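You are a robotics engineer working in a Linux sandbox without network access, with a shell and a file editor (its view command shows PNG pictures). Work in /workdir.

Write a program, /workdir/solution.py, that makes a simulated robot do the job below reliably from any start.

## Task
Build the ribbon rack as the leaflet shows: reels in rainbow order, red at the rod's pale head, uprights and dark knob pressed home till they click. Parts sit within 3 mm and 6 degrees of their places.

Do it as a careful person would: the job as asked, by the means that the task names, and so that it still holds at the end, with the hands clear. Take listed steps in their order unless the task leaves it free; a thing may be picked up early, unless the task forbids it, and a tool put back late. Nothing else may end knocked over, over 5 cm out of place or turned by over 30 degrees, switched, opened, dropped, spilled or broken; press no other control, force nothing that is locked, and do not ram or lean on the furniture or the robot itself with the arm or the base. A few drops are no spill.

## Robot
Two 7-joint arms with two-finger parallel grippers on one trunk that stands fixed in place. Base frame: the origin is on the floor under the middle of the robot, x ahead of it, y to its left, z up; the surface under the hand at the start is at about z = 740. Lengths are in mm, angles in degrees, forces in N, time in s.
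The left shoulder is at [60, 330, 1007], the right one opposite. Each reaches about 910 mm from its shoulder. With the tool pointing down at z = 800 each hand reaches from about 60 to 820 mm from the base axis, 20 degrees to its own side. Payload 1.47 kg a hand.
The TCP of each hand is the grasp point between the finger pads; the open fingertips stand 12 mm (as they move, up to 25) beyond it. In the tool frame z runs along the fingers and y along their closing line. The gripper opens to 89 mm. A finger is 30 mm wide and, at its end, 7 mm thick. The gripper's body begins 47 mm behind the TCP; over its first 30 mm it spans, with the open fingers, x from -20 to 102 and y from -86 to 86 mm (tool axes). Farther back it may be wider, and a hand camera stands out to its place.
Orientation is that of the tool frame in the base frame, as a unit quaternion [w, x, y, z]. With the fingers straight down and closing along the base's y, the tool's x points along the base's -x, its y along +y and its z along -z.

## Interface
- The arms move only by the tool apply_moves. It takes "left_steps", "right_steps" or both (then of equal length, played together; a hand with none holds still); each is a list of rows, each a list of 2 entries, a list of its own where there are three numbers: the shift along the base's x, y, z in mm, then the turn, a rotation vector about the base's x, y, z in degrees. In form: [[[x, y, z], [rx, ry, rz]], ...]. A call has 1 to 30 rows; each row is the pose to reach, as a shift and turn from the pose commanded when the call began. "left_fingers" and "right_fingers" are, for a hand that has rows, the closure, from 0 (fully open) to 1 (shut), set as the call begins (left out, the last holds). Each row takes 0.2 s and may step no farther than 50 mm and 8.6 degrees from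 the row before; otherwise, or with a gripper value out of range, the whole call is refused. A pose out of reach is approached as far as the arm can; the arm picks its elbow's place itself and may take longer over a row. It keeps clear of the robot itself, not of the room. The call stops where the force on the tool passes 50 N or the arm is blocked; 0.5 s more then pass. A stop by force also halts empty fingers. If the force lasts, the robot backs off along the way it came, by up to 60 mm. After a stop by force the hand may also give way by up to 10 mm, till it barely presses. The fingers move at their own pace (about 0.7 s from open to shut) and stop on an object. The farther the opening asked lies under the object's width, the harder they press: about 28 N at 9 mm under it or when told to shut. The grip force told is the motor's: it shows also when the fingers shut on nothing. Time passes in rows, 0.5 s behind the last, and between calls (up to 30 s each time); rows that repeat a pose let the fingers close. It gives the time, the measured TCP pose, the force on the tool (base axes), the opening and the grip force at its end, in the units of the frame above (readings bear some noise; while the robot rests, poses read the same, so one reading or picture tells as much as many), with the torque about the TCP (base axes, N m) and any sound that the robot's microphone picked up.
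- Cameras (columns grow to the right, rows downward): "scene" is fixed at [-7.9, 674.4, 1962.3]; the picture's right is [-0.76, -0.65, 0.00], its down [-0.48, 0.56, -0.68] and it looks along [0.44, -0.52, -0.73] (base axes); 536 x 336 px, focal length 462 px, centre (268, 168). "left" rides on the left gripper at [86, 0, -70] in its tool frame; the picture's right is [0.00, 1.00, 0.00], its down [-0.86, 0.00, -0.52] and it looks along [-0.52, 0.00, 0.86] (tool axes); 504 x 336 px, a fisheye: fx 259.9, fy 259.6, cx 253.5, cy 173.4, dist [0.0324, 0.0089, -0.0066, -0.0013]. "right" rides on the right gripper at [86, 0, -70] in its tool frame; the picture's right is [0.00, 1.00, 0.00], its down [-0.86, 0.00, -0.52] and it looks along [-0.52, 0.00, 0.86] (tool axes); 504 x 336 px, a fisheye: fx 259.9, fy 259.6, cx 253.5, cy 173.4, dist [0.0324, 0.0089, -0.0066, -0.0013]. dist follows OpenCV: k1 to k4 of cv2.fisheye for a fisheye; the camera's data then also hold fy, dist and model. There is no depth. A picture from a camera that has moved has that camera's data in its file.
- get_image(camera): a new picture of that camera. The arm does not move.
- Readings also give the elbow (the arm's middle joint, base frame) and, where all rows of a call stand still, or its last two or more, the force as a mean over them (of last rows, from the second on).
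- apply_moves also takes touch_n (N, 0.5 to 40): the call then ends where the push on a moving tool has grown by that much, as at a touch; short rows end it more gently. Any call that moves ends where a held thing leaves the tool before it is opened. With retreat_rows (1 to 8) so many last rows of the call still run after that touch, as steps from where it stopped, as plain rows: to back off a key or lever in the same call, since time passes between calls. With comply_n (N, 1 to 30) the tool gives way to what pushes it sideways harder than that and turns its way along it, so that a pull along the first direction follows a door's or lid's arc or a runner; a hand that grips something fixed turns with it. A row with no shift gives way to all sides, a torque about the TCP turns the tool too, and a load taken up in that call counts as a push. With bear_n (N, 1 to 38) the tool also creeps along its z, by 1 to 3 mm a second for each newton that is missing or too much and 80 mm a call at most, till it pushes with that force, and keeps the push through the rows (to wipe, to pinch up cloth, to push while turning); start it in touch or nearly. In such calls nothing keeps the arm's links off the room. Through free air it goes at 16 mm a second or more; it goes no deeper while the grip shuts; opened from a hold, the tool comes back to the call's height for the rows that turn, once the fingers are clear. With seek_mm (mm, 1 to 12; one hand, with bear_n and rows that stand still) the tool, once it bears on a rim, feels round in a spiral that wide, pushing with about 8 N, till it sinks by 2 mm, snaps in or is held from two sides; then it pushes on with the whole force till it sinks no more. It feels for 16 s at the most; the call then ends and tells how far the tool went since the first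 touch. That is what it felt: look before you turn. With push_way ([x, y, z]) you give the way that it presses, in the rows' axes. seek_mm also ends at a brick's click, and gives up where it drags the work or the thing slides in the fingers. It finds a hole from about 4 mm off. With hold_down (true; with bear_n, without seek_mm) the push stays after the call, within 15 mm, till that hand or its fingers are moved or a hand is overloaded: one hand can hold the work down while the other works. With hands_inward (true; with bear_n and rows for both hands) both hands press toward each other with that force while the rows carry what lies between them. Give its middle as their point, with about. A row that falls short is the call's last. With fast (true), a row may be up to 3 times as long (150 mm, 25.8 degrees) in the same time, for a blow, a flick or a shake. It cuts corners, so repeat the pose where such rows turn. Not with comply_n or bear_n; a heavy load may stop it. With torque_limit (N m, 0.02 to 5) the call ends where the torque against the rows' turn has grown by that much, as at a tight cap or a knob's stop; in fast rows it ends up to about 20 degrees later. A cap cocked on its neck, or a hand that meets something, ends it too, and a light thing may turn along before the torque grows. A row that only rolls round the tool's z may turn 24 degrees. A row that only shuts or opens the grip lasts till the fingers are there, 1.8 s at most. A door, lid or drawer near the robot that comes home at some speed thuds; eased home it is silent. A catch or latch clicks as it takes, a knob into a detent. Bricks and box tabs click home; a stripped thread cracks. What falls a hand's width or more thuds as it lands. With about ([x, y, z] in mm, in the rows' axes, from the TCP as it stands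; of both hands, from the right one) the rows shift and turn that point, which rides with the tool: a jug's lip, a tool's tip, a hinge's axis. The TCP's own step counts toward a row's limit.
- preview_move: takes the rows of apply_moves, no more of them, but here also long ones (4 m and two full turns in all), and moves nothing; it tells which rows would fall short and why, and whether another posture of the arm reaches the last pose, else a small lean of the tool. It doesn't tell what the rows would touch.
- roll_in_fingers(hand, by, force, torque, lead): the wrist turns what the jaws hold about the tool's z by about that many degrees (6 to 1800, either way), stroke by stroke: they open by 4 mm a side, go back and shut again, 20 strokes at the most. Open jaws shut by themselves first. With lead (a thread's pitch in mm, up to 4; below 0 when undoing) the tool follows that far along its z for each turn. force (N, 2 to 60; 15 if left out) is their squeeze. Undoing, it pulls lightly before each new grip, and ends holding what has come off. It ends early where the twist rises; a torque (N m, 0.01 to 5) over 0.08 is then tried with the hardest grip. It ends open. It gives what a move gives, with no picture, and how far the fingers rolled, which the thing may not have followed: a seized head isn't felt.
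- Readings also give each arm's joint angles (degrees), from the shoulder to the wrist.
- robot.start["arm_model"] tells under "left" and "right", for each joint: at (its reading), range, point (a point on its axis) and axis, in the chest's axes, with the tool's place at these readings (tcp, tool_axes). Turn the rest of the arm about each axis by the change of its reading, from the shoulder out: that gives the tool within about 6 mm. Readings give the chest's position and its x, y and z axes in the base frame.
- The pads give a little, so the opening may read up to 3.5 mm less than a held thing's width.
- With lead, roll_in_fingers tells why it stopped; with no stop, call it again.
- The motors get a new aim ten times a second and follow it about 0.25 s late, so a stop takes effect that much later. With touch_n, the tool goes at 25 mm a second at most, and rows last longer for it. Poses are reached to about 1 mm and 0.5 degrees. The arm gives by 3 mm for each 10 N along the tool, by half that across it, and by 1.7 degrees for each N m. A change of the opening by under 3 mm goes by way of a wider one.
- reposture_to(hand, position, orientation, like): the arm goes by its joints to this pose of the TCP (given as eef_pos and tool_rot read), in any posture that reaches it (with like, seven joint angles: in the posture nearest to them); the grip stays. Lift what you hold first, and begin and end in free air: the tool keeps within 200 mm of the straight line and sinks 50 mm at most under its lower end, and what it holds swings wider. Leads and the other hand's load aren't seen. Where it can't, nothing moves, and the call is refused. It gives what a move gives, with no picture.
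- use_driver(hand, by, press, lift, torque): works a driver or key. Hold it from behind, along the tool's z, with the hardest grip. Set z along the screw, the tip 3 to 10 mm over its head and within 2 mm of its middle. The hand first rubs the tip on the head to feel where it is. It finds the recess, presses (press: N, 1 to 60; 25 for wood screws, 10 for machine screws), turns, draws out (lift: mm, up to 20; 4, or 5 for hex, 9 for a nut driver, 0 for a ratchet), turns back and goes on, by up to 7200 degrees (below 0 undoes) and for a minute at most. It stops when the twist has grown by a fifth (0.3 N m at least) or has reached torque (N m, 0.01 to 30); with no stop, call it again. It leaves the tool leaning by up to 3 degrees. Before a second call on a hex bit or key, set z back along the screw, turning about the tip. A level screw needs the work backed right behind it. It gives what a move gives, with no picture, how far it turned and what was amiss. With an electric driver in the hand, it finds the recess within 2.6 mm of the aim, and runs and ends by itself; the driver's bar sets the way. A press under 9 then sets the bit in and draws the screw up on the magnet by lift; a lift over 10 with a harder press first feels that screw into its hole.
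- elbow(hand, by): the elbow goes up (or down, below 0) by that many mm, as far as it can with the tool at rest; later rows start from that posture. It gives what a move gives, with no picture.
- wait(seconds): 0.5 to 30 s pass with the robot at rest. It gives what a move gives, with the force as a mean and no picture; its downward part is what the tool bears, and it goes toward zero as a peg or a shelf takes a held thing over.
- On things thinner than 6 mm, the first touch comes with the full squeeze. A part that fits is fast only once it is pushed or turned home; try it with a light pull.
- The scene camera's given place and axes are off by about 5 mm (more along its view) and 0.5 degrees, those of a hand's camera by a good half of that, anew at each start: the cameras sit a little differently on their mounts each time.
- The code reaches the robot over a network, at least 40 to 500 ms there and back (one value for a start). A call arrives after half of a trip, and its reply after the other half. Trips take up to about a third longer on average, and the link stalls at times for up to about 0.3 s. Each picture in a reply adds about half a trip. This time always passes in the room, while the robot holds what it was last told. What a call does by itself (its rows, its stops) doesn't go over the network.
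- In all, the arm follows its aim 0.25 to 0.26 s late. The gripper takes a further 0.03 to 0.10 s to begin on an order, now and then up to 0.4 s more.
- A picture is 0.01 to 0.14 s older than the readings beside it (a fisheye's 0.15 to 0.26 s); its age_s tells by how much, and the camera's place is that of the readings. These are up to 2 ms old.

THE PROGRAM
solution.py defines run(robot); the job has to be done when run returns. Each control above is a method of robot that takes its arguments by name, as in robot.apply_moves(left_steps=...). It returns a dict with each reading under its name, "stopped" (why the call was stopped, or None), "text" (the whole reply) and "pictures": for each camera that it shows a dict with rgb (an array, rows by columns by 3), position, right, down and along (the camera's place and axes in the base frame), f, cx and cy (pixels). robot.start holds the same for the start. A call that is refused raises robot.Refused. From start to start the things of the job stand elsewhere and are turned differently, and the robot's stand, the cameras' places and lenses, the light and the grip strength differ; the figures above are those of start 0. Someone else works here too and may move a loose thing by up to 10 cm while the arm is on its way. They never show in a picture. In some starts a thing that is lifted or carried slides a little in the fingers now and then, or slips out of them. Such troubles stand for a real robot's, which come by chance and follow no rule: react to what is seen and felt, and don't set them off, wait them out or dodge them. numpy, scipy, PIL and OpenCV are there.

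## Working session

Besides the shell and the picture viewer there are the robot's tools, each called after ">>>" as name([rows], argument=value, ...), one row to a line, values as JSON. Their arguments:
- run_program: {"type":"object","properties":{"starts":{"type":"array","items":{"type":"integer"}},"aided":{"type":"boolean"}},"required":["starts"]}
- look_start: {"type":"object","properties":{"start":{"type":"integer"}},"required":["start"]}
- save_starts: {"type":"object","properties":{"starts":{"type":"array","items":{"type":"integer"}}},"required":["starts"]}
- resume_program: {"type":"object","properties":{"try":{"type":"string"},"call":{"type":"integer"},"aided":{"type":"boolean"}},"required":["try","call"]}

Start 0 reads:
clock: 0.0
left_eef_pos: [402.1, 538.1, 1096.0]
left_tool_rot: [0.0, 0.0, 1.0, 0.0]
left_wrist_force: [-0.7, -0.3, 0.5]
left_ft_torque: [-0.01, -0.03, -0.03]
left_finger_gap: 88.6
left_grip_force: 0.1
left_joint angles: [-29.7, -14.9, -1.3, 111.2, -0.3, 83.7, 149.0]
left_elbow: [39.8, 319.0, 1303.8]
right_eef_pos: [426.6, -321.4, 1046.7]
right_tool_rot: [0.0, 0.0, 1.0, 0.0]
right_wrist_force: [0.2, -0.5, 0.5]
right_ft_torque: [0.02, 0.03, 0.03]
right_finger_gap: 88.7
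right_grip_force: 0.1
right_joint angles: [-64.5, -38.7, 48.9, 123.8, 28.2, 84.7, 154.4]
right_elbow: [28.4, -172.8, 1256.6]
chest position: [-0.0, -0.0, 1007.1]
chest axes: [[1.0, 0.0004, 0.0], [-0.0004, 1.0, 0.0], [0.0, 0.0, 1.0]]
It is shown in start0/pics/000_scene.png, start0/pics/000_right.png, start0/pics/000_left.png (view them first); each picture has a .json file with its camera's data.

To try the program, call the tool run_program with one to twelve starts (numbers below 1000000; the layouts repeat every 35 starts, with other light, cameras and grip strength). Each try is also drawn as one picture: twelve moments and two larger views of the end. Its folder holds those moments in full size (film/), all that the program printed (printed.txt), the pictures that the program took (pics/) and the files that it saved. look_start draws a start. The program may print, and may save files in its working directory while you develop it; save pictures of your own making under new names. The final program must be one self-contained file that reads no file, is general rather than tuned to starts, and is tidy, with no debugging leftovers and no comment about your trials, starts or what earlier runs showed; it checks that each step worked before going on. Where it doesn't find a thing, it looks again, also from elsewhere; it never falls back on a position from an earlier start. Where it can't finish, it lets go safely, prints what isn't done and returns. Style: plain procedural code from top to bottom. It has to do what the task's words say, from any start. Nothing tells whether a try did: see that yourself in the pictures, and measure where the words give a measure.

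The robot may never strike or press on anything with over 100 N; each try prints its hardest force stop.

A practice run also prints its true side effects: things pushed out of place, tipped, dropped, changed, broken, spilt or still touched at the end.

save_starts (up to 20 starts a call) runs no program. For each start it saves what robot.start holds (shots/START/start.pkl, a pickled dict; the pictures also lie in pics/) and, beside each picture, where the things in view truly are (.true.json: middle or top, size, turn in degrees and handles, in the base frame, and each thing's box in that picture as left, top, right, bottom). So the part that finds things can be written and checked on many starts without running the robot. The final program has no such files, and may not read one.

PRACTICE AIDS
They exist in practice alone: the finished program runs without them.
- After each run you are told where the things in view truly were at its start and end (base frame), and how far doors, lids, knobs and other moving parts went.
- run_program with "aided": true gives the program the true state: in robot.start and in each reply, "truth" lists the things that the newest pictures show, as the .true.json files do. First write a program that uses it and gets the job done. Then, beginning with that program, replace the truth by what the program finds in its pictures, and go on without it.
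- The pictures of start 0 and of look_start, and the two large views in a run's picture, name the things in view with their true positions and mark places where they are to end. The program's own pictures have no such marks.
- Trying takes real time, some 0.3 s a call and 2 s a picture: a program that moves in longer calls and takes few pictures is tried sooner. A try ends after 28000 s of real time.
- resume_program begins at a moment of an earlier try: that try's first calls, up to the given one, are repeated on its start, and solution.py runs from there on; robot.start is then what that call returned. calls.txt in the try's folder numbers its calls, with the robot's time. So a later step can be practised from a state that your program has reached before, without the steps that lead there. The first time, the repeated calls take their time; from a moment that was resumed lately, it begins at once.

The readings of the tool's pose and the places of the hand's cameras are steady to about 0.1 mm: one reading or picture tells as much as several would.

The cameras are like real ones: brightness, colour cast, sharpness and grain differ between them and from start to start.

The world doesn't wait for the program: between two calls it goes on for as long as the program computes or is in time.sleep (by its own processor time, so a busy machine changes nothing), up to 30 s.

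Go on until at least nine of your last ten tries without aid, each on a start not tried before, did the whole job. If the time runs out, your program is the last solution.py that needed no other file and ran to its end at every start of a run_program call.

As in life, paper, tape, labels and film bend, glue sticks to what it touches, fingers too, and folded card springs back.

```bash
cd /workdir; ls -laR . | head -50; cat start0/pics/*.json; nproc; free -g; python3 -c "import cv2, scipy, numpy; print(cv2.__version__, scipy.__version__, numpy.__version__)"
```

```text
.:
total 16
drwxr-xr-x  4 agent agent 4096 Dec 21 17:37 .
drwxr-xr-x 22 root  root  4096 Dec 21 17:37 ..
drwxr-xr-x  2 agent agent 4096 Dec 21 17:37 pics
drwxr-xr-x  3 agent agent 4096 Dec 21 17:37 start0

./pics:
total 8
drwxr-xr-x 2 agent agent 4096 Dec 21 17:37 .
drwxr-xr-x 4 agent agent 4096 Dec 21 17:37 ..

./start0:
total 12
drwxr-xr-x 3 agent agent 4096 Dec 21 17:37 .
drwxr-xr-x 4 agent agent 4096 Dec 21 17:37 ..
drwxr-xr-x 2 agent agent 4096 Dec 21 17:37 pics

./start0/pics:
total 700
drwxr-xr-x 2 agent agent   4096 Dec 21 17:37 .
drwxr-xr-x 3 agent agent   4096 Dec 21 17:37 ..
-rw-r--r-- 1 agent agent    270 Jan  1  1970 000_left.json
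-rw-r--r-- 1 agent agent 222150 Jan  1  1970 000_left.png
-rw-r--r-- 1 agent agent    272 Jan  1  1970 000_right.json
-rw-r--r-- 1 agent agent 210823 Jan  1  1970 000_right.png
-rw-r--r-- 1 agent agent    195 Jan  1  1970 000_scene.json
-rw-r--r-- 1 agent agent 256963 Jan  1  1970 000_scene.png
{"position": [314.9, 537.8, 1166.7], "right": [-0.0019, 1.0, -0.0009], "down": [0.8558, 0.002, 0.5173], "along": [0.5173, 0.0002, -0.8558], "f": 259.9, "cx": 253.5, "cy": 173.4, "fy": 259.6, "dist": [0.0324, 0.0089, -0.0066, -0.0013], "model": "fisheye", "age_s": 0.241}{"position": [339.9, -320.7, 1116.9], "right": [-0.0022, 1.0, -0.0012], "down": [0.8558, 0.0025, 0.5173], "along": [0.5173, 0.0001, -0.8558], "f": 259.9, "cx": 253.5, "cy": 173.4, "fy": 259.6, "dist": [0.0324, 0.0089, -0.0066, -0.0013], "model": "fisheye", "age_s": 0.196}{"position": [-7.9, 674.4, 1962.3], "right": [-0.7617, -0.648, 0.0], "down": [-0.4752, 0.5586, -0.6798], "along": [0.4405, -0.5178, -0.7334], "f": 461.6, "cx": 268.0, "cy": 168.0, "age_s": 0.065}2
               total        used        free      shared  buff/cache   available
Mem:               3           0           3           0           0           3
Swap:              0           0           0
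4.12.0 1.16.1 2.3.5
```

View /workdir/start0/pics/000_scene.png

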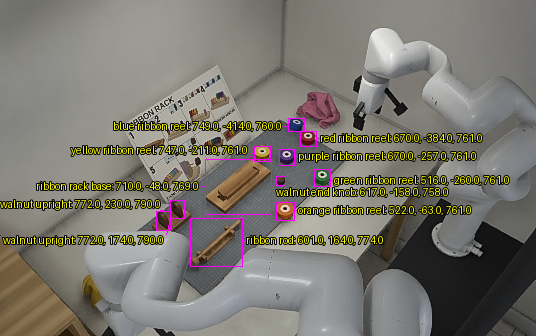

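View /workdir/start0/pics/000_right.png

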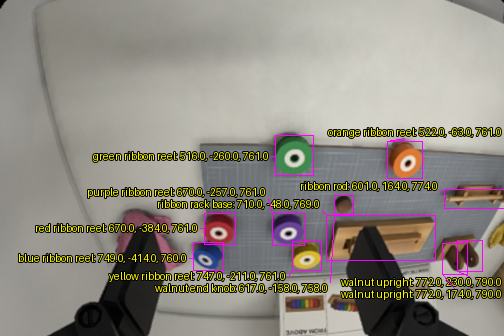

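View /workdir/start0/pics/000_left.png

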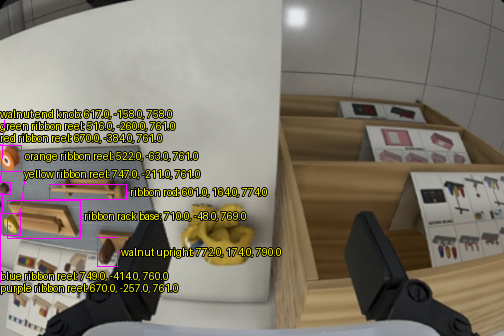

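>>> save_starts(starts=[0,1,2,3,4,5,6,7,8,9,10,11,12,13,14,15,16,17,18,19])

```text
shots/0: start.pkl, pics/000_scene.true.json, pics/000_right.true.json, pics/000_left.true.json
shots/1: start.pkl, pics/000_scene.true.json, pics/000_right.true.json, pics/000_left.true.json
shots/2: start.pkl, pics/000_scene.true.json, pics/000_right.true.json, pics/000_left.true.json
shots/3: start.pkl, pics/000_scene.true.json, pics/000_right.true.json, pics/000_left.true.json
shots/4: start.pkl, pics/000_scene.true.json, pics/000_right.true.json, pics/000_left.true.json
shots/5: start.pkl, pics/000_scene.true.json, pics/000_right.true.json, pics/000_left.true.json
shots/6: start.pkl, pics/000_scene.true.json, pics/000_right.true.json, pics/000_left.true.json
shots/7: start.pkl, pics/000_scene.true.json, pics/000_right.true.json, pics/000_left.true.json
shots/8: start.pkl, pics/000_scene.true.json, pics/000_right.true.json, pics/000_left.true.json
shots/9: start.pkl, pics/000_scene.true.json, pics/000_right.true.json, pics/000_left.true.json
shots/10: start.pkl, pics/000_scene.true.json, pics/000_right.true.json, pics/000_left.true.json
shots/11: start.pkl, pics/000_scene.true.json, pics/000_right.true.json, pics/000_left.true.json
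shots/12: start.pkl, pics/000_scene.true.json, pics/000_right.true.json, pics/000_left.true.json
shots/13: start.pkl, pics/000_scene.true.json, pics/000_right.true.json, pics/000_left.true.json
shots/14: start.pkl, pics/000_scene.true.json, pics/000_right.true.json, pics/000_left.true.json
shots/15: start.pkl, pics/000_scene.true.json, pics/000_right.true.json, pics/000_left.true.json
shots/16: start.pkl, pics/000_scene.true.json, pics/000_right.true.json, pics/000_left.true.json
shots/17: start.pkl, pics/000_scene.true.json, pics/000_right.true.json, pics/000_left.true.json
shots/18: start.pkl, pics/000_scene.true.json, pics/000_right.true.json, pics/000_left.true.json
shots/19: start.pkl, pics/000_scene.true.json, pics/000_right.true.json, pics/000_left.true.json
```

>>> look_start(start=1)

```text
clock: 0.0
left_eef_pos: [446.4, 672.1, 1044.1]
left_tool_rot: [0.0, 0.0, 1.0, 0.0]
left_wrist_force: [0.3, 0.6, -0.1]
left_ft_torque: [0.02, -0.05, 0.02]
left_finger_gap: 88.7
left_grip_force: 0.1
left_joint angles: [-27.4, 7.5, -15.2, 95.5, 2.0, 77.2, 137.1]
left_elbow: [131.4, 381.6, 1290.7]
right_eef_pos: [406.5, -221.1, 1060.7]
right_tool_rot: [0.0, 0.0, 1.0, 0.0]
right_wrist_force: [0.0, -0.3, 0.3]
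right_ft_torque: [-0.01, 0.0, 0.0]
right_finger_gap: 88.9
right_grip_force: 0.0
right_joint angles: [77.9, -35.7, -44.9, 122.4, -24.5, 85.1, -138.8]
right_elbow: [65.7, -475.9, 1269.4]
chest position: [0.2, 0.1, 1007.1]
chest axes: [[1.0, 0.0004, 0.0], [-0.0004, 1.0, 0.0], [0.0, 0.0, 1.0]]
pictures: runs/002_start1/pics/000_scene.png, runs/002_start1/pics/000_right.png, runs/002_start1/pics/000_left.png
```

```bash
cd /workdir; ls shots/0 shots/0/pics; cat shots/0/pics/000_scene.true.json; python3 -c "
import pickle
d=pickle.load(open('shots/0/start.pkl','rb'))
for k,v in d.items():
    if k=='pictures':
        for c,p in v.items(): print(c,{a:(b if a!='rgb' else b.shape) for a,b in p.items()})
    else: print(k,v)
"
```

```text
shots/0:
pics
start.pkl

shots/0/pics:
000_left.json
000_left.png
000_left.true.json
000_right.json
000_right.png
000_right.true.json
000_scene.json
000_scene.png
000_scene.true.json
{"time_s": 0.0, "things": [{"name": "ribbon rack base", "centre": [710.0, -48.0, 769.0], "size": [230.0, 90.0, 39.0], "yaw": -91.0, "tilt": 0, "foot_top_z": [749.0, 788.0], "box": [205, 159, 271, 214]}, {"name": "ribbon rod", "centre": [601.0, 164.0, 774.0], "size": [30.0, 30.0, 211.0], "yaw": -1.0, "tilt": 90, "foot_top_z": [756.0, 792.0], "box": [190, 218, 242, 266]}, {"name": "red ribbon reel", "centre": [670.0, -384.0, 761.0], "size": [56.0, 56.0, 25.0], "yaw": 25.0, "tilt": 0, "foot_top_z": [749.0, 774.0], "box": [300, 131, 316, 146]}, {"name": "orange ribbon reel", "centre": [522.0, -63.0, 761.0], "size": [56.0, 56.0, 25.0], "yaw": -123.0, "tilt": 0, "foot_top_z": [749.0, 774.0], "box": [276, 202, 294, 220]}, {"name": "yellow ribbon reel", "centre": [747.0, -211.0, 761.0], "size": [56.0, 56.0, 25.0], "yaw": 11.0, "tilt": 0, "foot_top_z": [749.0, 774.0], "box":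 [254, 146, 270, 161]}, {"name": "green ribbon reel", "centre": [516.0, -260.0, 761.0], "size": [56.0, 56.0, 25.0], "yaw": 27.0, "tilt": 0, "foot_top_z": [749.0, 774.0], "box": [314, 169, 330, 186]}, {"name": "blue ribbon reel", "centre": [749.0, -414.0, 760.0], "size": [56.0, 56.0, 25.0], "yaw": -177.0, "tilt": 17, "foot_top_z": [740.0, 781.0], "box": [288, 118, 304, 131]}, {"name": "purple ribbon reel", "centre": [670.0, -257.0, 761.0], "size": [56.0, 56.0, 25.0], "yaw": 7.0, "tilt": 0, "foot_top_z": [749.0, 774.0], "box": [279, 149, 294, 165]}, {"name": "walnut upright", "centre": [772.0, 230.0, 790.0], "size": [12.0, 42.0, 75.0], "yaw": -91.0, "tilt": 0, "foot_top_z": [752.0, 827.0], "box": [156, 211, 170, 230]}, {"name": "walnut upright", "centre": [772.0, 174.0, 790.0], "size": [12.0, 42.0, 75.0], "yaw": -91.0, "tilt": 0, "foot_top_z": [752.0, 827.0], "box": [170, 200, 184, 218]}, {"name": "walnut end knob", "centre": [617.0, -158.0, 758.0], "size": [30.0, 30.0, 18.0], "yaw": -52.0, "tilt": 0, "foot_top_z": [749.0, 767.0], "box": [276, 176, 285, 185]}]}stopped None
text clock: 0.0
left_eef_pos: [402.1, 538.1, 1096.0]
left_tool_rot: [0.0, 0.0, 1.0, 0.0]
left_wrist_force: [-0.7, -0.3, 0.5]
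left_ft_torque: [-0.01, -0.03, -0.03]
left_finger_gap: 88.6
left_grip_force: 0.1
left_joint angles: [-29.7, -14.9, -1.3, 111.2, -0.3, 83.7, 149.0]
left_elbow: [39.8, 319.0, 1303.8]
right_eef_pos: [426.6, -321.4, 1046.7]
right_tool_rot: [0.0, 0.0, 1.0, 0.0]
right_wrist_force: [0.2, -0.5, 0.5]
right_ft_torque: [0.02, 0.03, 0.03]
right_finger_gap: 88.7
right_grip_force: 0.1
right_joint angles: [-64.5, -38.7, 48.9, 123.8, 28.2, 84.7, 154.4]
right_elbow: [28.4, -172.8, 1256.6]
chest position: [-0.0, -0.0, 1007.1]
chest axes: [[1.0, 0.0004, 0.0], [-0.0004, 1.0, 0.0], [0.0, 0.0, 1.0]]
clock 0.0
left_eef_pos [402.1, 538.1, 1096.0]
left_tool_rot [0.0, 0.0, 1.0, 0.0]
left_wrist_force [-0.7, -0.3, 0.5]
left_ft_torque [-0.01, -0.03, -0.03]
left_finger_gap 88.6
left_grip_force 0.1
left_joint angles [-29.7, -14.9, -1.3, 111.2, -0.3, 83.7, 149.0]
left_elbow [39.8, 319.0, 1303.8]
right_eef_pos [426.6, -321.4, 1046.7]
right_tool_rot [0.0, 0.0, 1.0, 0.0]
right_wrist_force [0.2, -0.5, 0.5]
right_ft_torque [0.02, 0.03, 0.03]
right_finger_gap 88.7
right_grip_force 0.1
right_joint angles [-64.5, -38.7, 48.9, 123.8, 28.2, 84.7, 154.4]
right_elbow [28.4, -172.8, 1256.6]
chest position [-0.0, -0.0, 1007.1]
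chest axes [[1.0, 0.0004, 0.0], [-0.0004, 1.0, 0.0], [0.0, 0.0, 1.0]]
scene {'position': array([  -7.9,  674.4, 1962.3]), 'right': array([-0.7617, -0.648 ,  0.    ]), 'down': array([-0.4752,  0.5586, -0.6798]), 'along': array([ 0.4405, -0.5178, -0.7334]), 'f': 461.6, 'cx': 268.0, 'cy': 168.0, 'age_s': 0.065, 'rgb': (336, 536, 3)}
right {'position': array([ 339.9, -320.7, 1116.9]), 'right': array([-0.0022,  1.    , -0.0012]), 'down': array([0.8558, 0.0025, 0.5173]), 'along': array([ 5.173e-01,  1.000e-04, -8.558e-01]), 'f': 259.9, 'cx': 253.5, 'cy': 173.4, 'fy': 259.6, 'dist': array([ 0.0324,  0.0089, -0.0066, -0.0013]), 'model': 'fisheye', 'age_s': 0.196, 'rgb': (336, 504, 3)}
left {'position': array([ 314.9,  537.8, 1166.7]), 'right': array([-1.9e-03,  1.0e+00, -9.0e-04]), 'down': array([0.8558, 0.002 , 0.5173]), 'along': array([ 5.173e-01,  2.000e-04, -8.558e-01]), 'f': 259.9, 'cx': 253.5, 'cy': 173.4, 'fy': 259.6, 'dist': array([ 0.0324,  0.0089, -0.0066, -0.0013]), 'model': 'fisheye', 'age_s': 0.241, 'rgb': (336, 504, 3)}
arm_model {'left': {'at': [-29.72, -14.88, -1.31, 111.21, -0.34, 83.67, 149.05], 'range': [[-175.0, 175.0], [-116.0, 118.0], [-175.0, 175.0], [-3.0, 181.0], [-175.0, 175.0], [-95.0, 178.0], [-175.0, 175.0]], 'point': [[60.0, 330.0, 0.0], [60.0, 330.0, 0.0], [-5.3, 292.7, 283.2], [38.1, 318.9, 296.7], [337.2, 498.7, 335.9], [337.2, 498.7, 335.9], [402.4, 537.8, 238.9]], 'axis': [[0.0, 0.0, -1.0], [-0.4958, 0.8685, 0.0], [0.223, 0.1273, -0.9665], [-0.5148, 0.8573, -0.0059], [-0.8524, -0.5111, 0.1103], [-0.5143, 0.8576, 0.0], [0.0, 0.0001, 1.0]], 'slides': [False, False, False, False, False, False, False], 'tcp': [402.3, 537.8, 89.1], 'tool_axes': [[-1.0, 0.0, 0.0], [0.0, 1.0, -0.0001], [0.0, -0.0001, -1.0]]}, 'right': {'at': [-64.5, -38.65, 48.87, 123.76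, 28.2, 84.69, 154.44], 'range': [[-175.0, 175.0], [-116.0, 118.0], [-175.0, 175.0], [-3.0, 181.0], [-175.0, 175.0], [-95.0, 178.0], [-175.0, 175.0]], 'point': [[60.0, -330.0, 0.0], [60.0, -330.0, 0.0], [-18.8, -164.8, 228.8], [28.5, -172.1, 250.4], [357.7, -288.8, 286.7], [357.7, -288.8, 286.7], [426.3, -321.6, 189.7]], 'axis': [[0.0, 0.0, 1.0], [0.9026, 0.4305, 0.0], [-0.2689, 0.5637, 0.781], [0.3404, 0.8141, -0.4705], [0.8985, -0.4292, -0.0925], [0.431, 0.9024, 0.0], [0.0, 0.0, -1.0]], 'slides': [False, False, False, False, False, False, False], 'tcp': [426.3, -321.6, 39.9], 'tool_axes': [[-1.0, -0.0004, 0.0], [-0.0004, 1.0, 0.0], [0.0, 0.0, -1.0]]}}
```

View /workdir/runs/002_start1/pics/000_scene.png

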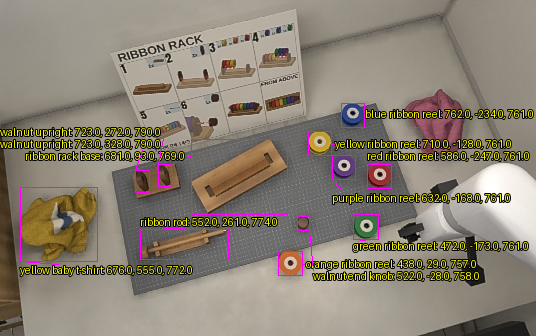

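```bash
cd /workdir; mkdir -p tools v; cat > tools/sheet.py <<'E'
import sys,cv2,numpy as np
def sheet(files,out,cols=3,scale=1.0):
    ims=[cv2.imread(f) for f in files]
    ims=[cv2.resize(i,None,fx=scale,fy=scale,interpolation=cv2.INTER_CUBIC if scale>1 else cv2.INTER_AREA) for i in ims]
    h=max(i.shape[0] for i in ims);w=max(i.shape[1] for i in ims)
    rows=(len(ims)+cols-1)//cols
    S=np.zeros((rows*h,cols*w,3),np.uint8)
    for k,i in enumerate(ims):
        y,x=k//cols*h,k%cols*w
        S[y:y+i.shape[0],x:x+i.shape[1]]=i
        cv2.putText(S,files[k][-32:],(x+3,y+12),0,0.4,(0,255,255),1)
    cv2.imwrite(out,S)
if __name__=='__main__':
    sheet(sys.argv[4:],sys.argv[1],int(sys.argv[2]),float(sys.argv[3]))
E
python3 tools/sheet.py v/a.png 3 1 shots/{0,1,2,3,4,5,6,7,8}/pics/000_scene.png
python3 tools/sheet.py v/b.png 3 1 shots/{9,10,11,12,13,14,15,16,17}/pics/000_scene.png
python3 - <<'E'
import json,pickle
for s in range(20):
    T={}
    for c in ['scene','left','right']:
        for t in json.load(open(f'shots/{s}/pics/000_{c}.true.json'))['things']:
            T[(t['name'],tuple(t['centre']))]=t
    d=pickle.load(open(f'shots/{s}/start.pkl','rb'))
    print('==',s,d['pictures']['scene']['position'],d['pictures']['scene']['f'],d['left_eef_pos'],d['right_eef_pos'])
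    if s<8:
      for k,t in sorted(T.items()): print('  ',t['name'],t['centre'],t['size'],t['yaw'],t['tilt'],t['foot_top_z'])
E
```

```text
== 0 [  -7.9  674.4 1962.3] 461.6 [402.1, 538.1, 1096.0] [426.6, -321.4, 1046.7]
   blue ribbon reel [749.0, -414.0, 760.0] [56.0, 56.0, 25.0] -177.0 17 [740.0, 781.0]
   green ribbon reel [516.0, -260.0, 761.0] [56.0, 56.0, 25.0] 27.0 0 [749.0, 774.0]
   orange ribbon reel [522.0, -63.0, 761.0] [56.0, 56.0, 25.0] -123.0 0 [749.0, 774.0]
   purple ribbon reel [670.0, -257.0, 761.0] [56.0, 56.0, 25.0] 7.0 0 [749.0, 774.0]
   red ribbon reel [670.0, -384.0, 761.0] [56.0, 56.0, 25.0] 25.0 0 [749.0, 774.0]
   ribbon rack base [710.0, -48.0, 769.0] [230.0, 90.0, 39.0] -91.0 0 [749.0, 788.0]
   ribbon rod [601.0, 164.0, 774.0] [30.0, 30.0, 211.0] -1.0 90 [756.0, 792.0]
   walnut end knob [617.0, -158.0, 758.0] [30.0, 30.0, 18.0] -52.0 0 [749.0, 767.0]
   walnut upright [772.0, 174.0, 790.0] [12.0, 42.0, 75.0] -91.0 0 [752.0, 827.0]
   walnut upright [772.0, 230.0, 790.0] [12.0, 42.0, 75.0] -91.0 0 [752.0, 827.0]
   yellow ribbon reel [747.0, -211.0, 761.0] [56.0, 56.0, 25.0] 11.0 0 [749.0, 774.0]
== 1 [ 349.4   93.5 1892.3] 461.6 [446.4, 672.1, 1044.1] [406.5, -221.1, 1060.7]
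   blue ribbon reel [762.0, -234.0, 761.0] [56.0, 56.0, 25.0] -173.0 0 [749.0, 774.0]
   green ribbon reel [472.0, -173.0, 761.0] [56.0, 56.0, 25.0] -89.0 0 [749.0, 774.0]
   orange ribbon reel [438.0, 29.0, 757.0] [56.0, 56.0, 25.0] -118.0 10 [738.0, 776.0]
   purple ribbon reel [632.0, -168.0, 761.0] [56.0, 56.0, 25.0] -178.0 0 [749.0, 774.0]
   red ribbon reel [586.0, -247.0, 761.0] [56.0, 56.0, 25.0] 175.0 0 [749.0, 774.0]
   ribbon rack base [681.0, 93.0, 769.0] [230.0, 90.0, 39.0] -75.0 0 [749.0, 788.0]
   ribbon rod [552.0, 261.0, 774.0] [30.0, 30.0, 211.0] 0.0 90 [756.0, 792.0]
   walnut end knob [522.0, -28.0, 758.0] [30.0, 30.0, 18.0] 98.0 0 [749.0, 767.0]
   walnut upright [723.0, 272.0, 790.0] [12.0, 42.0, 75.0] -90.0 0 [752.0, 827.0]
   walnut upright [723.0, 328.0, 790.0] [12.0, 42.0, 75.0] -90.0 0 [752.0, 827.0]Traceback (most recent call last):
  File "<stdin>", line 10, in <module>
KeyError: 'size'
```

View /workdir/v/a.png

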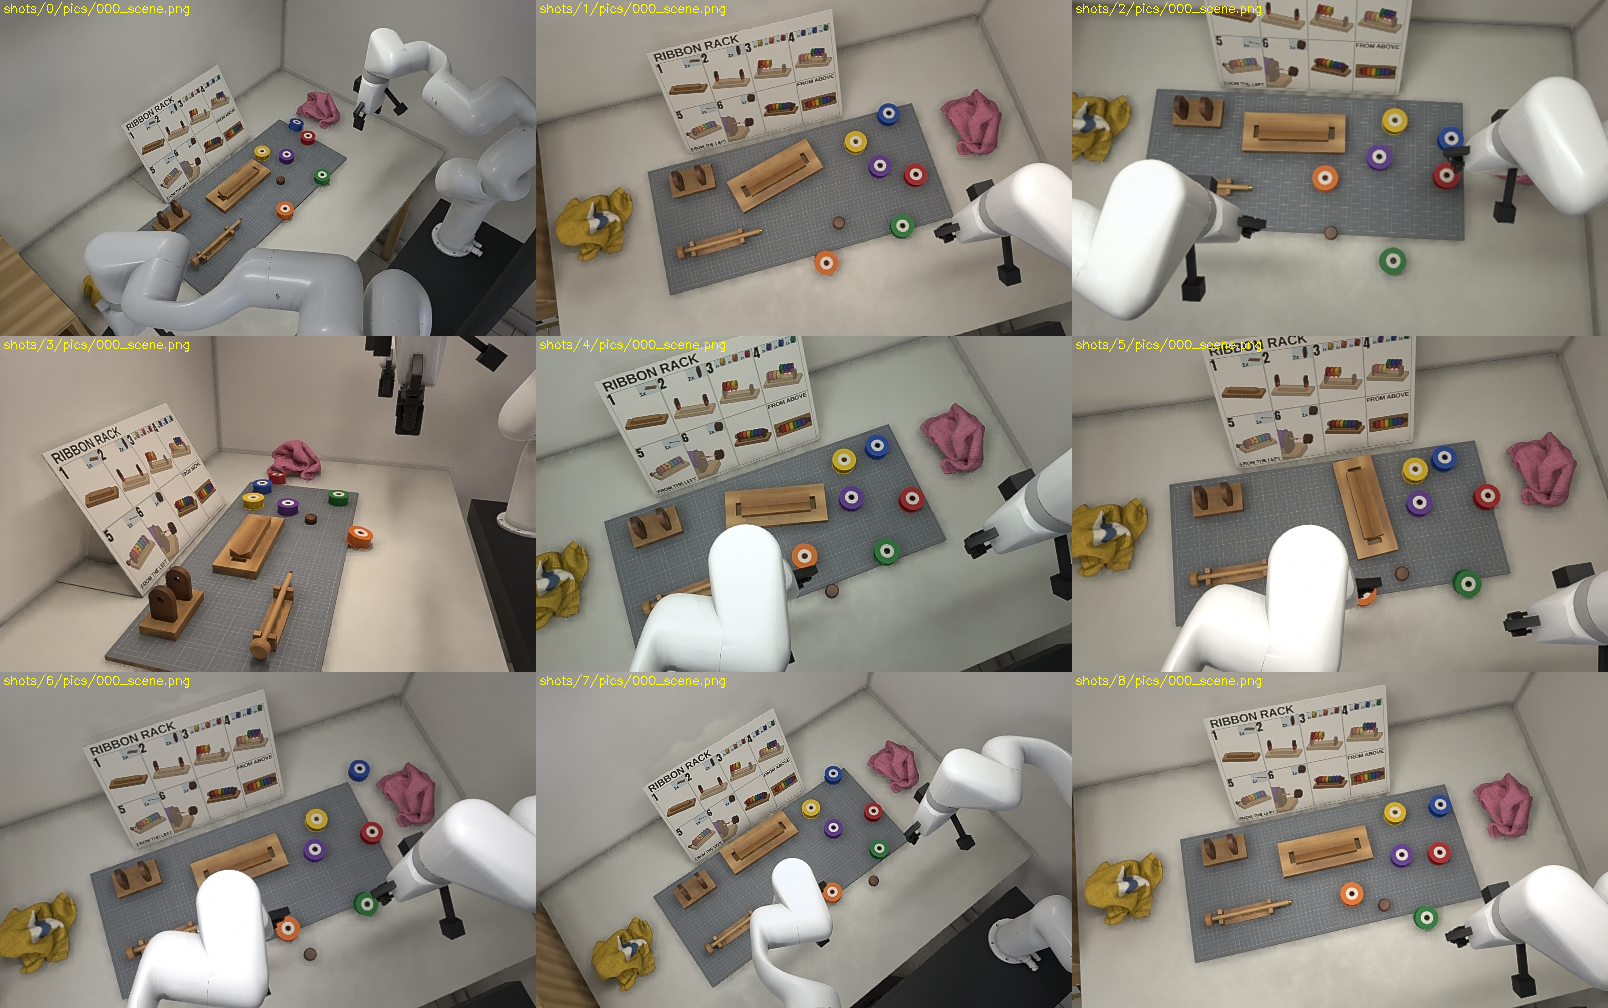

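View /workdir/v/b.png

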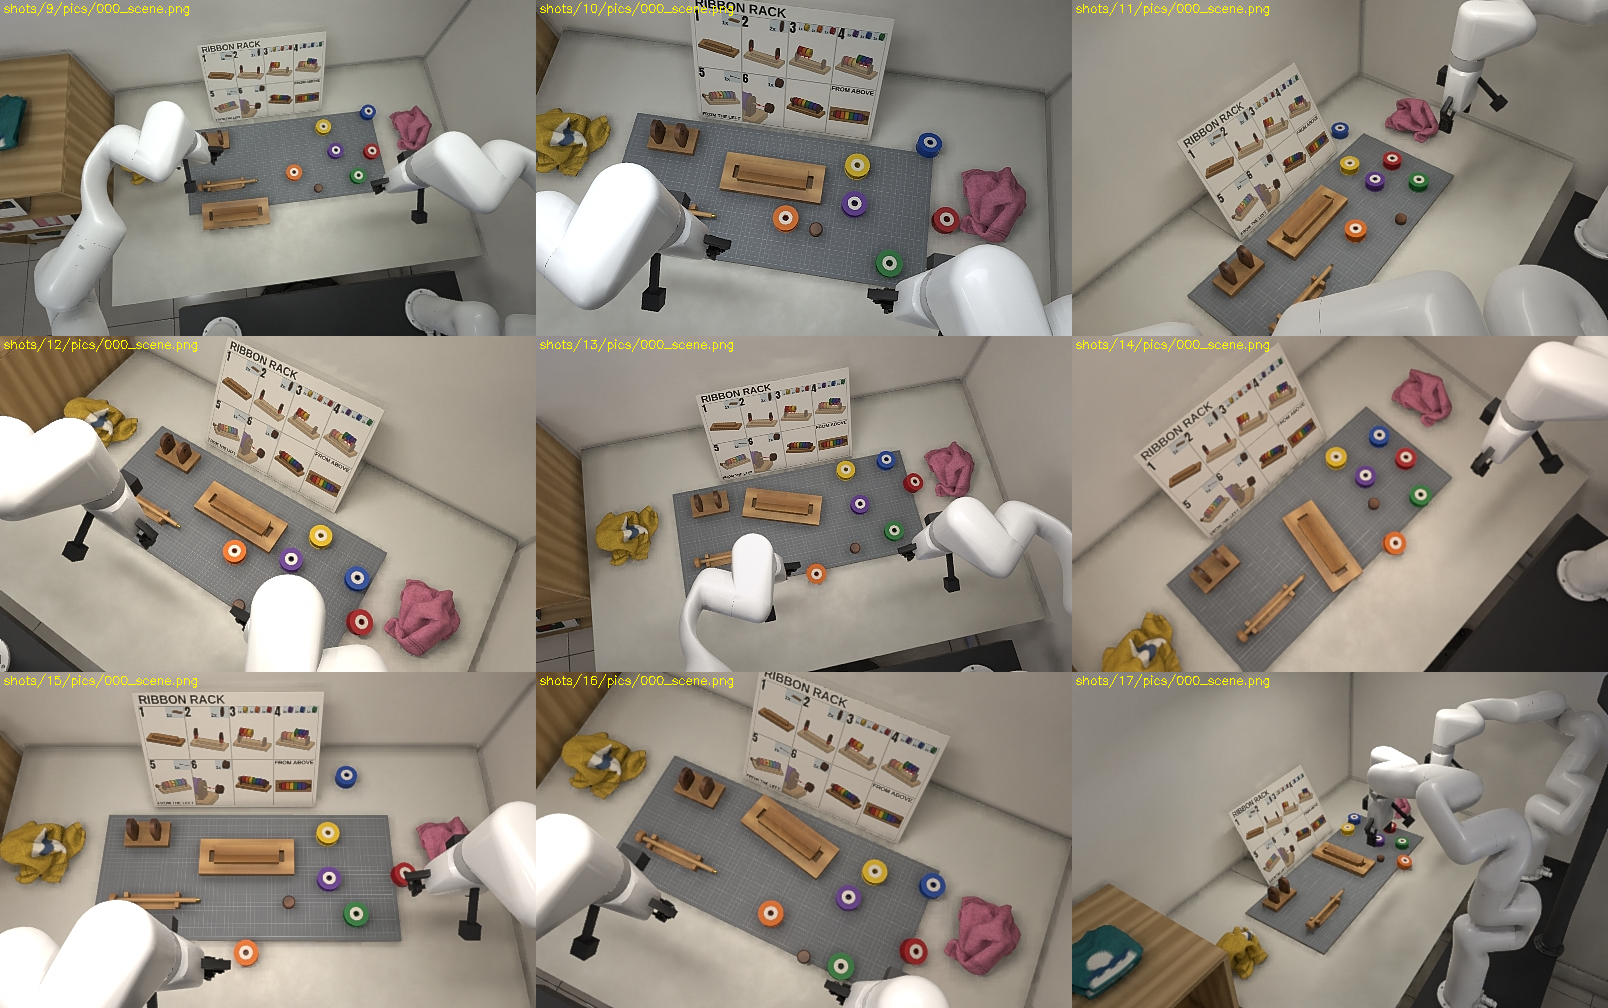

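>>> save_starts(starts=[20,21,22,23,24,25,26,27,28,29,30,31,32,33,34])

```text
shots/20: start.pkl, pics/000_scene.true.json, pics/000_right.true.json, pics/000_left.true.json
shots/21: start.pkl, pics/000_scene.true.json, pics/000_right.true.json, pics/000_left.true.json
shots/22: start.pkl, pics/000_scene.true.json, pics/000_right.true.json, pics/000_left.true.json
shots/23: start.pkl, pics/000_scene.true.json, pics/000_right.true.json, pics/000_left.true.json
shots/24: start.pkl, pics/000_scene.true.json, pics/000_right.true.json, pics/000_left.true.json
shots/25: start.pkl, pics/000_scene.true.json, pics/000_right.true.json, pics/000_left.true.json
shots/26: start.pkl, pics/000_scene.true.json, pics/000_right.true.json, pics/000_left.true.json
shots/27: start.pkl, pics/000_scene.true.json, pics/000_right.true.json, pics/000_left.true.json
shots/28: start.pkl, pics/000_scene.true.json, pics/000_right.true.json, pics/000_left.true.json
shots/29: start.pkl, pics/000_scene.true.json, pics/000_right.true.json, pics/000_left.true.json
shots/30: start.pkl, pics/000_scene.true.json, pics/000_right.true.json, pics/000_left.true.json
shots/31: start.pkl, pics/000_scene.true.json, pics/000_right.true.json, pics/000_left.true.json
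shots/32: start.pkl, pics/000_scene.true.json, pics/000_right.true.json, pics/000_left.true.json
shots/33: start.pkl, pics/000_scene.true.json, pics/000_right.true.json, pics/000_left.true.json
shots/34: start.pkl, pics/000_scene.true.json, pics/000_right.true.json, pics/000_left.true.json
```

```bash
cd /workdir; python3 tools/sheet.py v/a.png 3 1 shots/{18,19,20,21,22,23,24,25,26}/pics/000_scene.png
python3 tools/sheet.py v/b.png 3 1 shots/{27,28,29,30,31,32,33,34}/pics/000_scene.png
cat > tools/truth.py <<'E'
import json,pickle
def truth(s):
    T={}
    for c in ['scene','left','right']:
        for t in json.load(open(f'/workdir/shots/{s}/pics/000_{c}.true.json'))['things']:
            T[(t['name'],tuple(t.get('centre',t.get('top',[0]))))]=t
    return [T[k] for k in sorted(T)]
E
python3 - <<'E'
import sys; sys.path.insert(0,'tools')
from truth import *
for s in range(35):
    T=truth(s)
    o=f'{s:2d} '
    for nm in ['base','rod','upright','knob']:
        for t in T:
            if nm in t['name']: o+=f"{nm[:2]} {int(t['centre'][0])},{int(t['centre'][1])},{int(t['centre'][2])} y{int(t['yaw'])} t{t['tilt']} | "
    print(o)
print()
for s in range(35):
    T=truth(s)
    o=f'{s:2d} '
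    for nm in ['red','orange','yellow rib','green','blue','purple']:
        for t in T:
            if nm in t['name']: o+=f"{nm[:1]} {int(t['centre'][0])},{int(t['centre'][1])},{int(t['centre'][2])} t{t['tilt']} | "
    print(o)
print(set(t['name'] for s in range(35) for t in truth(s)))
E
```

```text
 0 ba 710,-48,769 y-91 t0 | ro 601,164,774 y-1 t90 | up 772,174,790 y-91 t0 | up 772,230,790 y-91 t0 | kn 617,-158,758 y-52 t0 | 
 1 ba 681,93,769 y-75 t0 | ro 552,261,774 y0 t90 | up 723,272,790 y-90 t0 | up 723,328,790 y-90 t0 | kn 522,-28,758 y98 t0 | 
 2 ba 685,76,769 y-89 t0 | ro 552,261,774 y0 t90 | ro 553,270,762 y-90 t0 | up 723,300,758 y-90 t0 | up 723,272,790 y-90 t0 | up 723,328,790 y-90 t0 | kn 464,-19,758 y54 t0 | 
 3 ba 663,-50,769 y-90 t0 | ro 552,161,774 y0 t90 | ro 553,170,762 y-90 t0 | up 723,172,790 y-90 t0 | up 723,228,790 y-90 t0 | kn 561,-198,758 y16 t0 | 
 4 ba 672,29,769 y75 t0 | ro 552,261,774 y0 t90 | ro 553,270,762 y-90 t0 | up 723,300,758 y-90 t0 | up 723,272,790 y-90 t0 | up 723,328,790 y-90 t0 | kn 449,-20,749 y-89 t0 | 
 5 ba 659,28,769 y5 t0 | ro 552,311,774 y0 t90 | ro 553,320,762 y-90 t0 | up 723,322,790 y-90 t0 | up 723,378,790 y-90 t0 | kn 497,-26,758 y26 t0 | 
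 6 ba 663,50,769 y-90 t0 | ro 552,261,774 y0 t90 | ro 553,270,762 y-90 t0 | up 723,300,758 y-90 t0 | up 723,272,790 y-90 t0 | up 723,328,790 y-90 t0 | kn 398,-28,749 y-96 t0 | 
 7 ba 731,65,769 y-91 t0 | ro 552,261,774 y0 t90 | ro 553,270,762 y-90 t0 | up 723,300,758 y-90 t0 | up 723,272,790 y-90 t0 | up 723,328,790 y-90 t0 | kn 429,-135,749 y6 t0 | 
 8 ba 663,50,769 y-90 t0 | ro 552,261,774 y0 t90 | up 723,272,790 y-90 t0 | up 723,328,790 y-90 t0 | kn 496,-62,758 y-173 t0 | 
 9 ba 445,246,766 y89 t8 | ro 552,261,774 y0 t90 | ro 553,270,762 y-90 t0 | up 723,300,758 y-90 t0 | up 723,272,790 y-90 t0 | up 723,328,790 y-90 t0 | kn 499,-54,758 y-131 t0 | 
10 ba 663,50,769 y-90 t0 | ro 552,261,774 y0 t90 | ro 553,270,762 y-90 t0 | up 723,300,758 y-90 t0 | up 723,272,790 y-90 t0 | up 723,328,790 y-90 t0 | kn 560,-64,758 y56 t0 | 
11 ba 690,78,769 y92 t0 | ro 552,261,774 y0 t90 | up 723,272,790 y-90 t0 | up 723,328,790 y-90 t0 | kn 500,-71,758 y-157 t0 | 
12 ba 663,50,769 y-90 t0 | ro 552,261,774 y0 t90 | ro 553,270,762 y-90 t0 | up 723,300,758 y-90 t0 | up 723,272,790 y-90 t0 | up 723,328,790 y-90 t0 | kn 472,-76,758 y122 t0 | 
13 ba 671,88,769 y71 t0 | ro 552,261,774 y0 t90 | ro 553,270,762 y-90 t0 | up 723,300,758 y-90 t0 | up 723,272,790 y-90 t0 | up 723,328,790 y-90 t0 | kn 503,-95,758 y-145 t0 | 
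14 ba 578,73,769 y169 t0 | ro 552,261,774 y0 t90 | up 723,272,790 y-90 t0 | up 723,328,790 y-90 t0 | kn 561,-101,758 y-122 t0 | 
15 ba 663,50,769 y-90 t0 | ro 552,261,774 y0 t90 | ro 553,270,762 y-90 t0 | up 723,272,790 y-90 t0 | up 723,328,790 y-90 t0 | kn 551,-51,758 y178 t0 | 
16 ba 707,96,769 y77 t0 | ro 552,311,774 y0 t90 | ro 553,320,762 y-90 t0 | up 723,322,790 y-90 t0 | up 723,378,790 y-90 t0 | kn 468,-54,758 y-7 t0 | 
17 ba 654,2,769 y180 t0 | ro 552,261,774 y0 t90 | ro 553,270,762 y-90 t0 | up 723,300,758 y-90 t0 | up 723,272,790 y-90 t0 | up 723,328,790 y-90 t0 | kn 538,-80,758 y-90 t0 | 
18 ba 688,208,769 y103 t0 | ro 552,361,774 y0 t90 | ro 553,370,762 y-90 t0 | up 723,372,790 y-90 t0 | up 723,428,790 y-90 t0 | kn 538,20,758 y-90 t0 | 
19 ba 663,50,769 y-90 t0 | ro 552,261,774 y0 t90 | ro 553,270,762 y-90 t0 | up 723,300,758 y-90 t0 | up 723,272,790 y-90 t0 | up 723,328,790 y-90 t0 | kn 567,-78,758 y73 t0 | 
20 ba 640,95,769 y91 t0 | ro 552,261,774 y0 t90 | ro 553,270,762 y-90 t0 | up 723,272,790 y-90 t0 | up 723,328,790 y-90 t0 | kn 505,-53,758 y135 t0 | 
21 ba 663,50,769 y-90 t0 | ro 552,261,774 y0 t90 | ro 553,270,762 y-90 t0 | up 723,272,790 y-90 t0 | up 723,328,790 y-90 t0 | kn 556,-51,758 y-65 t0 | 
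22 ba 705,33,769 y-93 t0 | ro 552,261,774 y0 t90 | ro 553,270,762 y-90 t0 | up 723,300,758 y-90 t0 | up 723,272,790 y-90 t0 | up 723,328,790 y-90 t0 | kn 466,-62,758 y46 t0 | 
23 ba 663,50,769 y-90 t0 | ro 552,261,774 y0 t90 | up 723,272,790 y-90 t0 | up 723,328,790 y-90 t0 | kn 432,76,749 y72 t0 | 
24 ba 648,-2,769 y-99 t0 | ro 552,211,774 y0 t90 | ro 553,220,762 y-90 t0 | up 723,222,790 y-90 t0 | up 723,278,790 y-90 t0 | kn 535,-105,758 y-120 t0 | 
25 ba 685,108,769 y80 t0 | ro 552,261,774 y0 t90 | up 723,272,790 y-90 t0 | up 723,328,790 y-90 t0 | kn 452,-107,754 y68 t23 | 
26 ba 663,50,769 y-90 t0 | ro 552,261,774 y0 t90 | ro 553,270,762 y-90 t0 | up 723,300,758 y-90 t0 | up 723,272,790 y-90 t0 | up 723,328,790 y-90 t0 | kn 474,-111,758 y48 t0 | 
27 ba 663,50,769 y-90 t0 | ro 552,261,774 y0 t90 | ro 553,270,762 y-90 t0 | up 723,300,758 y-90 t0 | up 723,272,790 y-90 t0 | up 723,328,790 y-90 t0 | kn 564,-65,758 y178 t0 | 
28 ba 669,70,769 y-111 t0 | ro 552,261,774 y0 t90 | ro 553,270,762 y-90 t0 | up 723,300,758 y-90 t0 | up 723,272,790 y-90 t0 | up 723,328,790 y-90 t0 | kn 473,-72,758 y-79 t0 | 
29 ba 678,194,769 y-112 t0 | ro 552,361,774 y0 t90 | ro 553,370,762 y-90 t0 | up 723,372,790 y-90 t0 | up 723,428,790 y-90 t0 | kn 475,75,758 y139 t0 | 
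30 ba 681,23,769 y-103 t0 | ro 552,261,774 y0 t90 | ro 553,270,762 y-90 t0 | up 723,300,758 y-90 t0 | up 723,272,790 y-90 t0 | up 723,328,790 y-90 t0 | kn 455,78,755 y-82 t29 | 
31 ba 717,50,769 y89 t0 | ro 552,261,774 y0 t90 | ro 553,270,762 y-90 t0 | up 723,300,758 y-90 t0 | up 723,272,790 y-90 t0 | up 723,328,790 y-90 t0 | kn 450,-87,754 y-119 t21 | 
32 ba 663,50,769 y-90 t0 | ro 552,261,774 y0 t90 | ro 553,270,762 y-90 t0 | up 723,272,790 y-90 t0 | up 723,328,790 y-90 t0 | kn 487,-92,758 y-93 t0 | 
33 ba 598,84,769 y-1 t0 | ro 552,261,774 y0 t90 | ro 553,270,762 y-90 t0 | up 723,300,758 y-90 t0 | up 723,272,790 y-90 t0 | up 723,328,790 y-90 t0 | kn 404,30,749 y89 t0 | 
34 ba 684,159,769 y81 t0 | ro 552,361,774 y0 t90 | ro 553,370,762 y-90 t0 | up 723,372,790 y-90 t0 | up 723,428,790 y-90 t0 | kn 471,-1,758 y-55 t0 | 

 0 r 670,-384,761 t0 | o 522,-63,761 t0 | y 747,-211,761 t0 | g 516,-260,761 t0 | b 749,-414,760 t17 | p 670,-257,761 t0 | 
 1 r 586,-247,761 t0 | o 438,29,757 t10 | y 710,-128,761 t0 | g 472,-173,761 t0 | b 762,-234,761 t0 | p 632,-168,761 t0 | 
 2 r 601,-266,761 t0 | o 582,0,761 t0 | y 723,-150,761 t0 | g 412,-154,752 t0 | b 686,-277,761 t0 | p 636,-117,761 t0 | 
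 3 r 706,-433,757 t11 | o 441,-139,757 t11 | y 723,-250,761 t0 | g 511,-328,761 t0 | b 728,-350,761 t0 | p 628,-240,761 t0 | 
 4 r 576,-270,761 t0 | o 538,10,761 t0 | y 722,-161,761 t0 | g 484,-164,761 t0 | b 728,-250,761 t0 | p 628,-140,761 t0 | 
 5 r 636,-246,761 t0 | o 471,64,761 t0 | y 723,-100,761 t0 | g 456,-157,760 t17 | b 741,-172,761 t0 | p 644,-93,761 t0 | 
 6 r 618,-296,761 t0 | o 470,-1,761 t0 | y 703,-178,761 t0 | g 457,-201,760 t17 | b 801,-351,752 t0 | p 628,-140,761 t0 | 
 7 r 597,-274,761 t0 | o 472,-11,761 t0 | y 723,-127,761 t0 | g 492,-207,761 t0 | b 776,-258,761 t0 | p 628,-140,761 t0 | 
 8 r 592,-231,761 t0 | o 538,10,761 t0 | y 723,-150,761 t0 | g 444,-153,758 t12 | b 718,-272,761 t0 | p 607,-136,761 t0 | 
 9 r 609,-271,761 t0 | o 565,24,761 t0 | y 727,-112,761 t0 | g 524,-202,761 t0 | b 767,-293,761 t0 | p 628,-140,761 t0 | 
10 r 626,-345,752 t0 | o 572,5,761 t0 | y 719,-136,761 t0 | g 509,-228,761 t0 | b 800,-296,758 t12 | p 628,-140,761 t0 | 
11 r 634,-241,761 t0 | o 571,35,761 t0 | y 723,-150,761 t0 | g 528,-211,761 t0 | b 847,-269,752 t0 | p 628,-140,761 t0 | 
12 r 591,-327,758 t12 | o 574,6,761 t0 | y 723,-150,761 t0 | g 455,-207,760 t16 | b 676,-275,761 t0 | p 631,-120,761 t0 | 
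13 r 663,-317,760 t17 | o 454,32,759 t15 | y 744,-124,761 t0 | g 528,-218,761 t0 | b 751,-254,761 t0 | p 628,-140,761 t0 | 
14 r 587,-255,761 t0 | o 451,-58,759 t14 | y 722,-125,761 t0 | g 488,-200,761 t0 | b 684,-255,761 t0 | p 628,-140,761 t0 | 
15 r 619,-328,758 t12 | o 434,47,752 t0 | y 723,-150,761 t0 | g 521,-205,761 t0 | b 892,-208,752 t0 | p 606,-147,761 t0 | 
16 r 581,-267,760 t17 | o 521,52,761 t0 | y 709,-121,761 t0 | g 483,-135,761 t0 | b 736,-253,761 t0 | p 628,-90,761 t0 | 
17 r 604,-278,761 t0 | o 451,-105,759 t14 | y 743,-170,761 t0 | g 511,-206,761 t0 | b 760,-250,761 t0 | p 600,-170,761 t0 | 
18 r 605,-233,757 t11 | o 442,66,758 t11 | y 724,-75,761 t0 | g 525,-97,761 t0 | b 730,-222,759 t14 | p 639,-17,761 t0 | 
19 r 618,-289,761 t0 | o 566,22,761 t0 | y 705,-150,761 t0 | g 518,-219,761 t0 | b 772,-274,761 t0 | p 628,-140,761 t0 | 
20 r 637,-301,761 t0 | o 524,35,761 t0 | y 710,-124,761 t0 | g 509,-202,761 t0 | b 771,-235,761 t0 | p 632,-154,761 t0 | 
21 r 608,-287,761 t0 | o 447,-24,758 t13 | y 682,-150,761 t0 | g 444,-203,758 t12 | b 806,-350,752 t0 | p 583,-173,761 t0 | 
22 r 584,-288,761 t0 | o 560,12,761 t0 | y 723,-150,761 t0 | g 453,-212,759 t15 | b 758,-232,761 t0 | p 580,-172,761 t0 | 
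23 r 626,-225,761 t0 | o 538,10,761 t0 | y 723,-150,761 t0 | g 501,-159,761 t0 | b 772,-228,761 t0 | p 625,-120,761 t0 | 
24 r 669,-272,761 t0 | o 457,-50,760 t17 | y 709,-173,761 t0 | g 514,-197,761 t0 | b 767,-299,761 t0 | p 628,-190,761 t0 | 
25 r 578,-240,761 t0 | o 456,-12,760 t16 | y 747,-154,761 t0 | g 485,-189,761 t0 | b 733,-315,761 t18 | p 599,-150,761 t0 | 
26 r 615,-240,761 t0 | o 496,14,761 t0 | y 738,-141,761 t0 | g 538,-170,761 t0 | b 761,-263,761 t0 | p 628,-140,761 t0 | 
27 r 604,-296,761 t0 | o 478,-25,761 t0 | y 723,-150,761 t0 | g 506,-151,761 t0 | b 748,-329,758 t12 | p 619,-145,761 t0 | 
28 r 570,-308,761 t0 | o 483,6,761 t0 | y 706,-154,761 t0 | g 497,-175,761 t0 | b 678,-318,760 t16 | p 628,-140,761 t0 | 
29 r 558,-231,758 t11 | o 538,110,761 t0 | y 723,-50,761 t0 | g 516,-49,761 t0 | b 697,-180,761 t0 | p 601,-76,761 t0 | 
30 r 576,-283,761 t0 | o 525,4,761 t0 | y 723,-150,761 t0 | g 478,-148,761 t0 | b 701,-241,761 t0 | p 597,-151,761 t0 | 
31 r 578,-257,761 t0 | o 470,26,761 t0 | y 748,-157,761 t0 | g 477,-203,761 t0 | b 665,-308,761 t0 | p 628,-140,761 t0 | 
32 r 600,-278,761 t0 | o 447,-24,758 t13 | y 728,-114,761 t0 | g 467,-205,761 t0 | b 778,-289,761 t0 | p 604,-165,761 t0 | 
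33 r 637,-302,761 t0 | o 530,-15,761 t0 | y 723,-150,761 t0 | g 488,-222,761 t0 | b 728,-250,761 t0 | p 628,-140,761 t0 | 
34 r 607,-208,761 t0 | o 480,83,761 t0 | y 723,-50,761 t0 | g 452,-98,759 t14 | b 760,-192,761 t0 | p 606,-40,761 t0 | 
{'blue ribbon reel', 'ribbon rod', 'purple ribbon reel', 'grey project board', 'yellow ribbon reel', 'red ribbon reel', 'walnut end knob', 'yellow baby t-shirt', 'orange ribbon reel', 'walnut upright', 'rod cradle', 'ribbon rack base', 'upright holder', 'pink baby t-shirt', 'green ribbon reel'}
```

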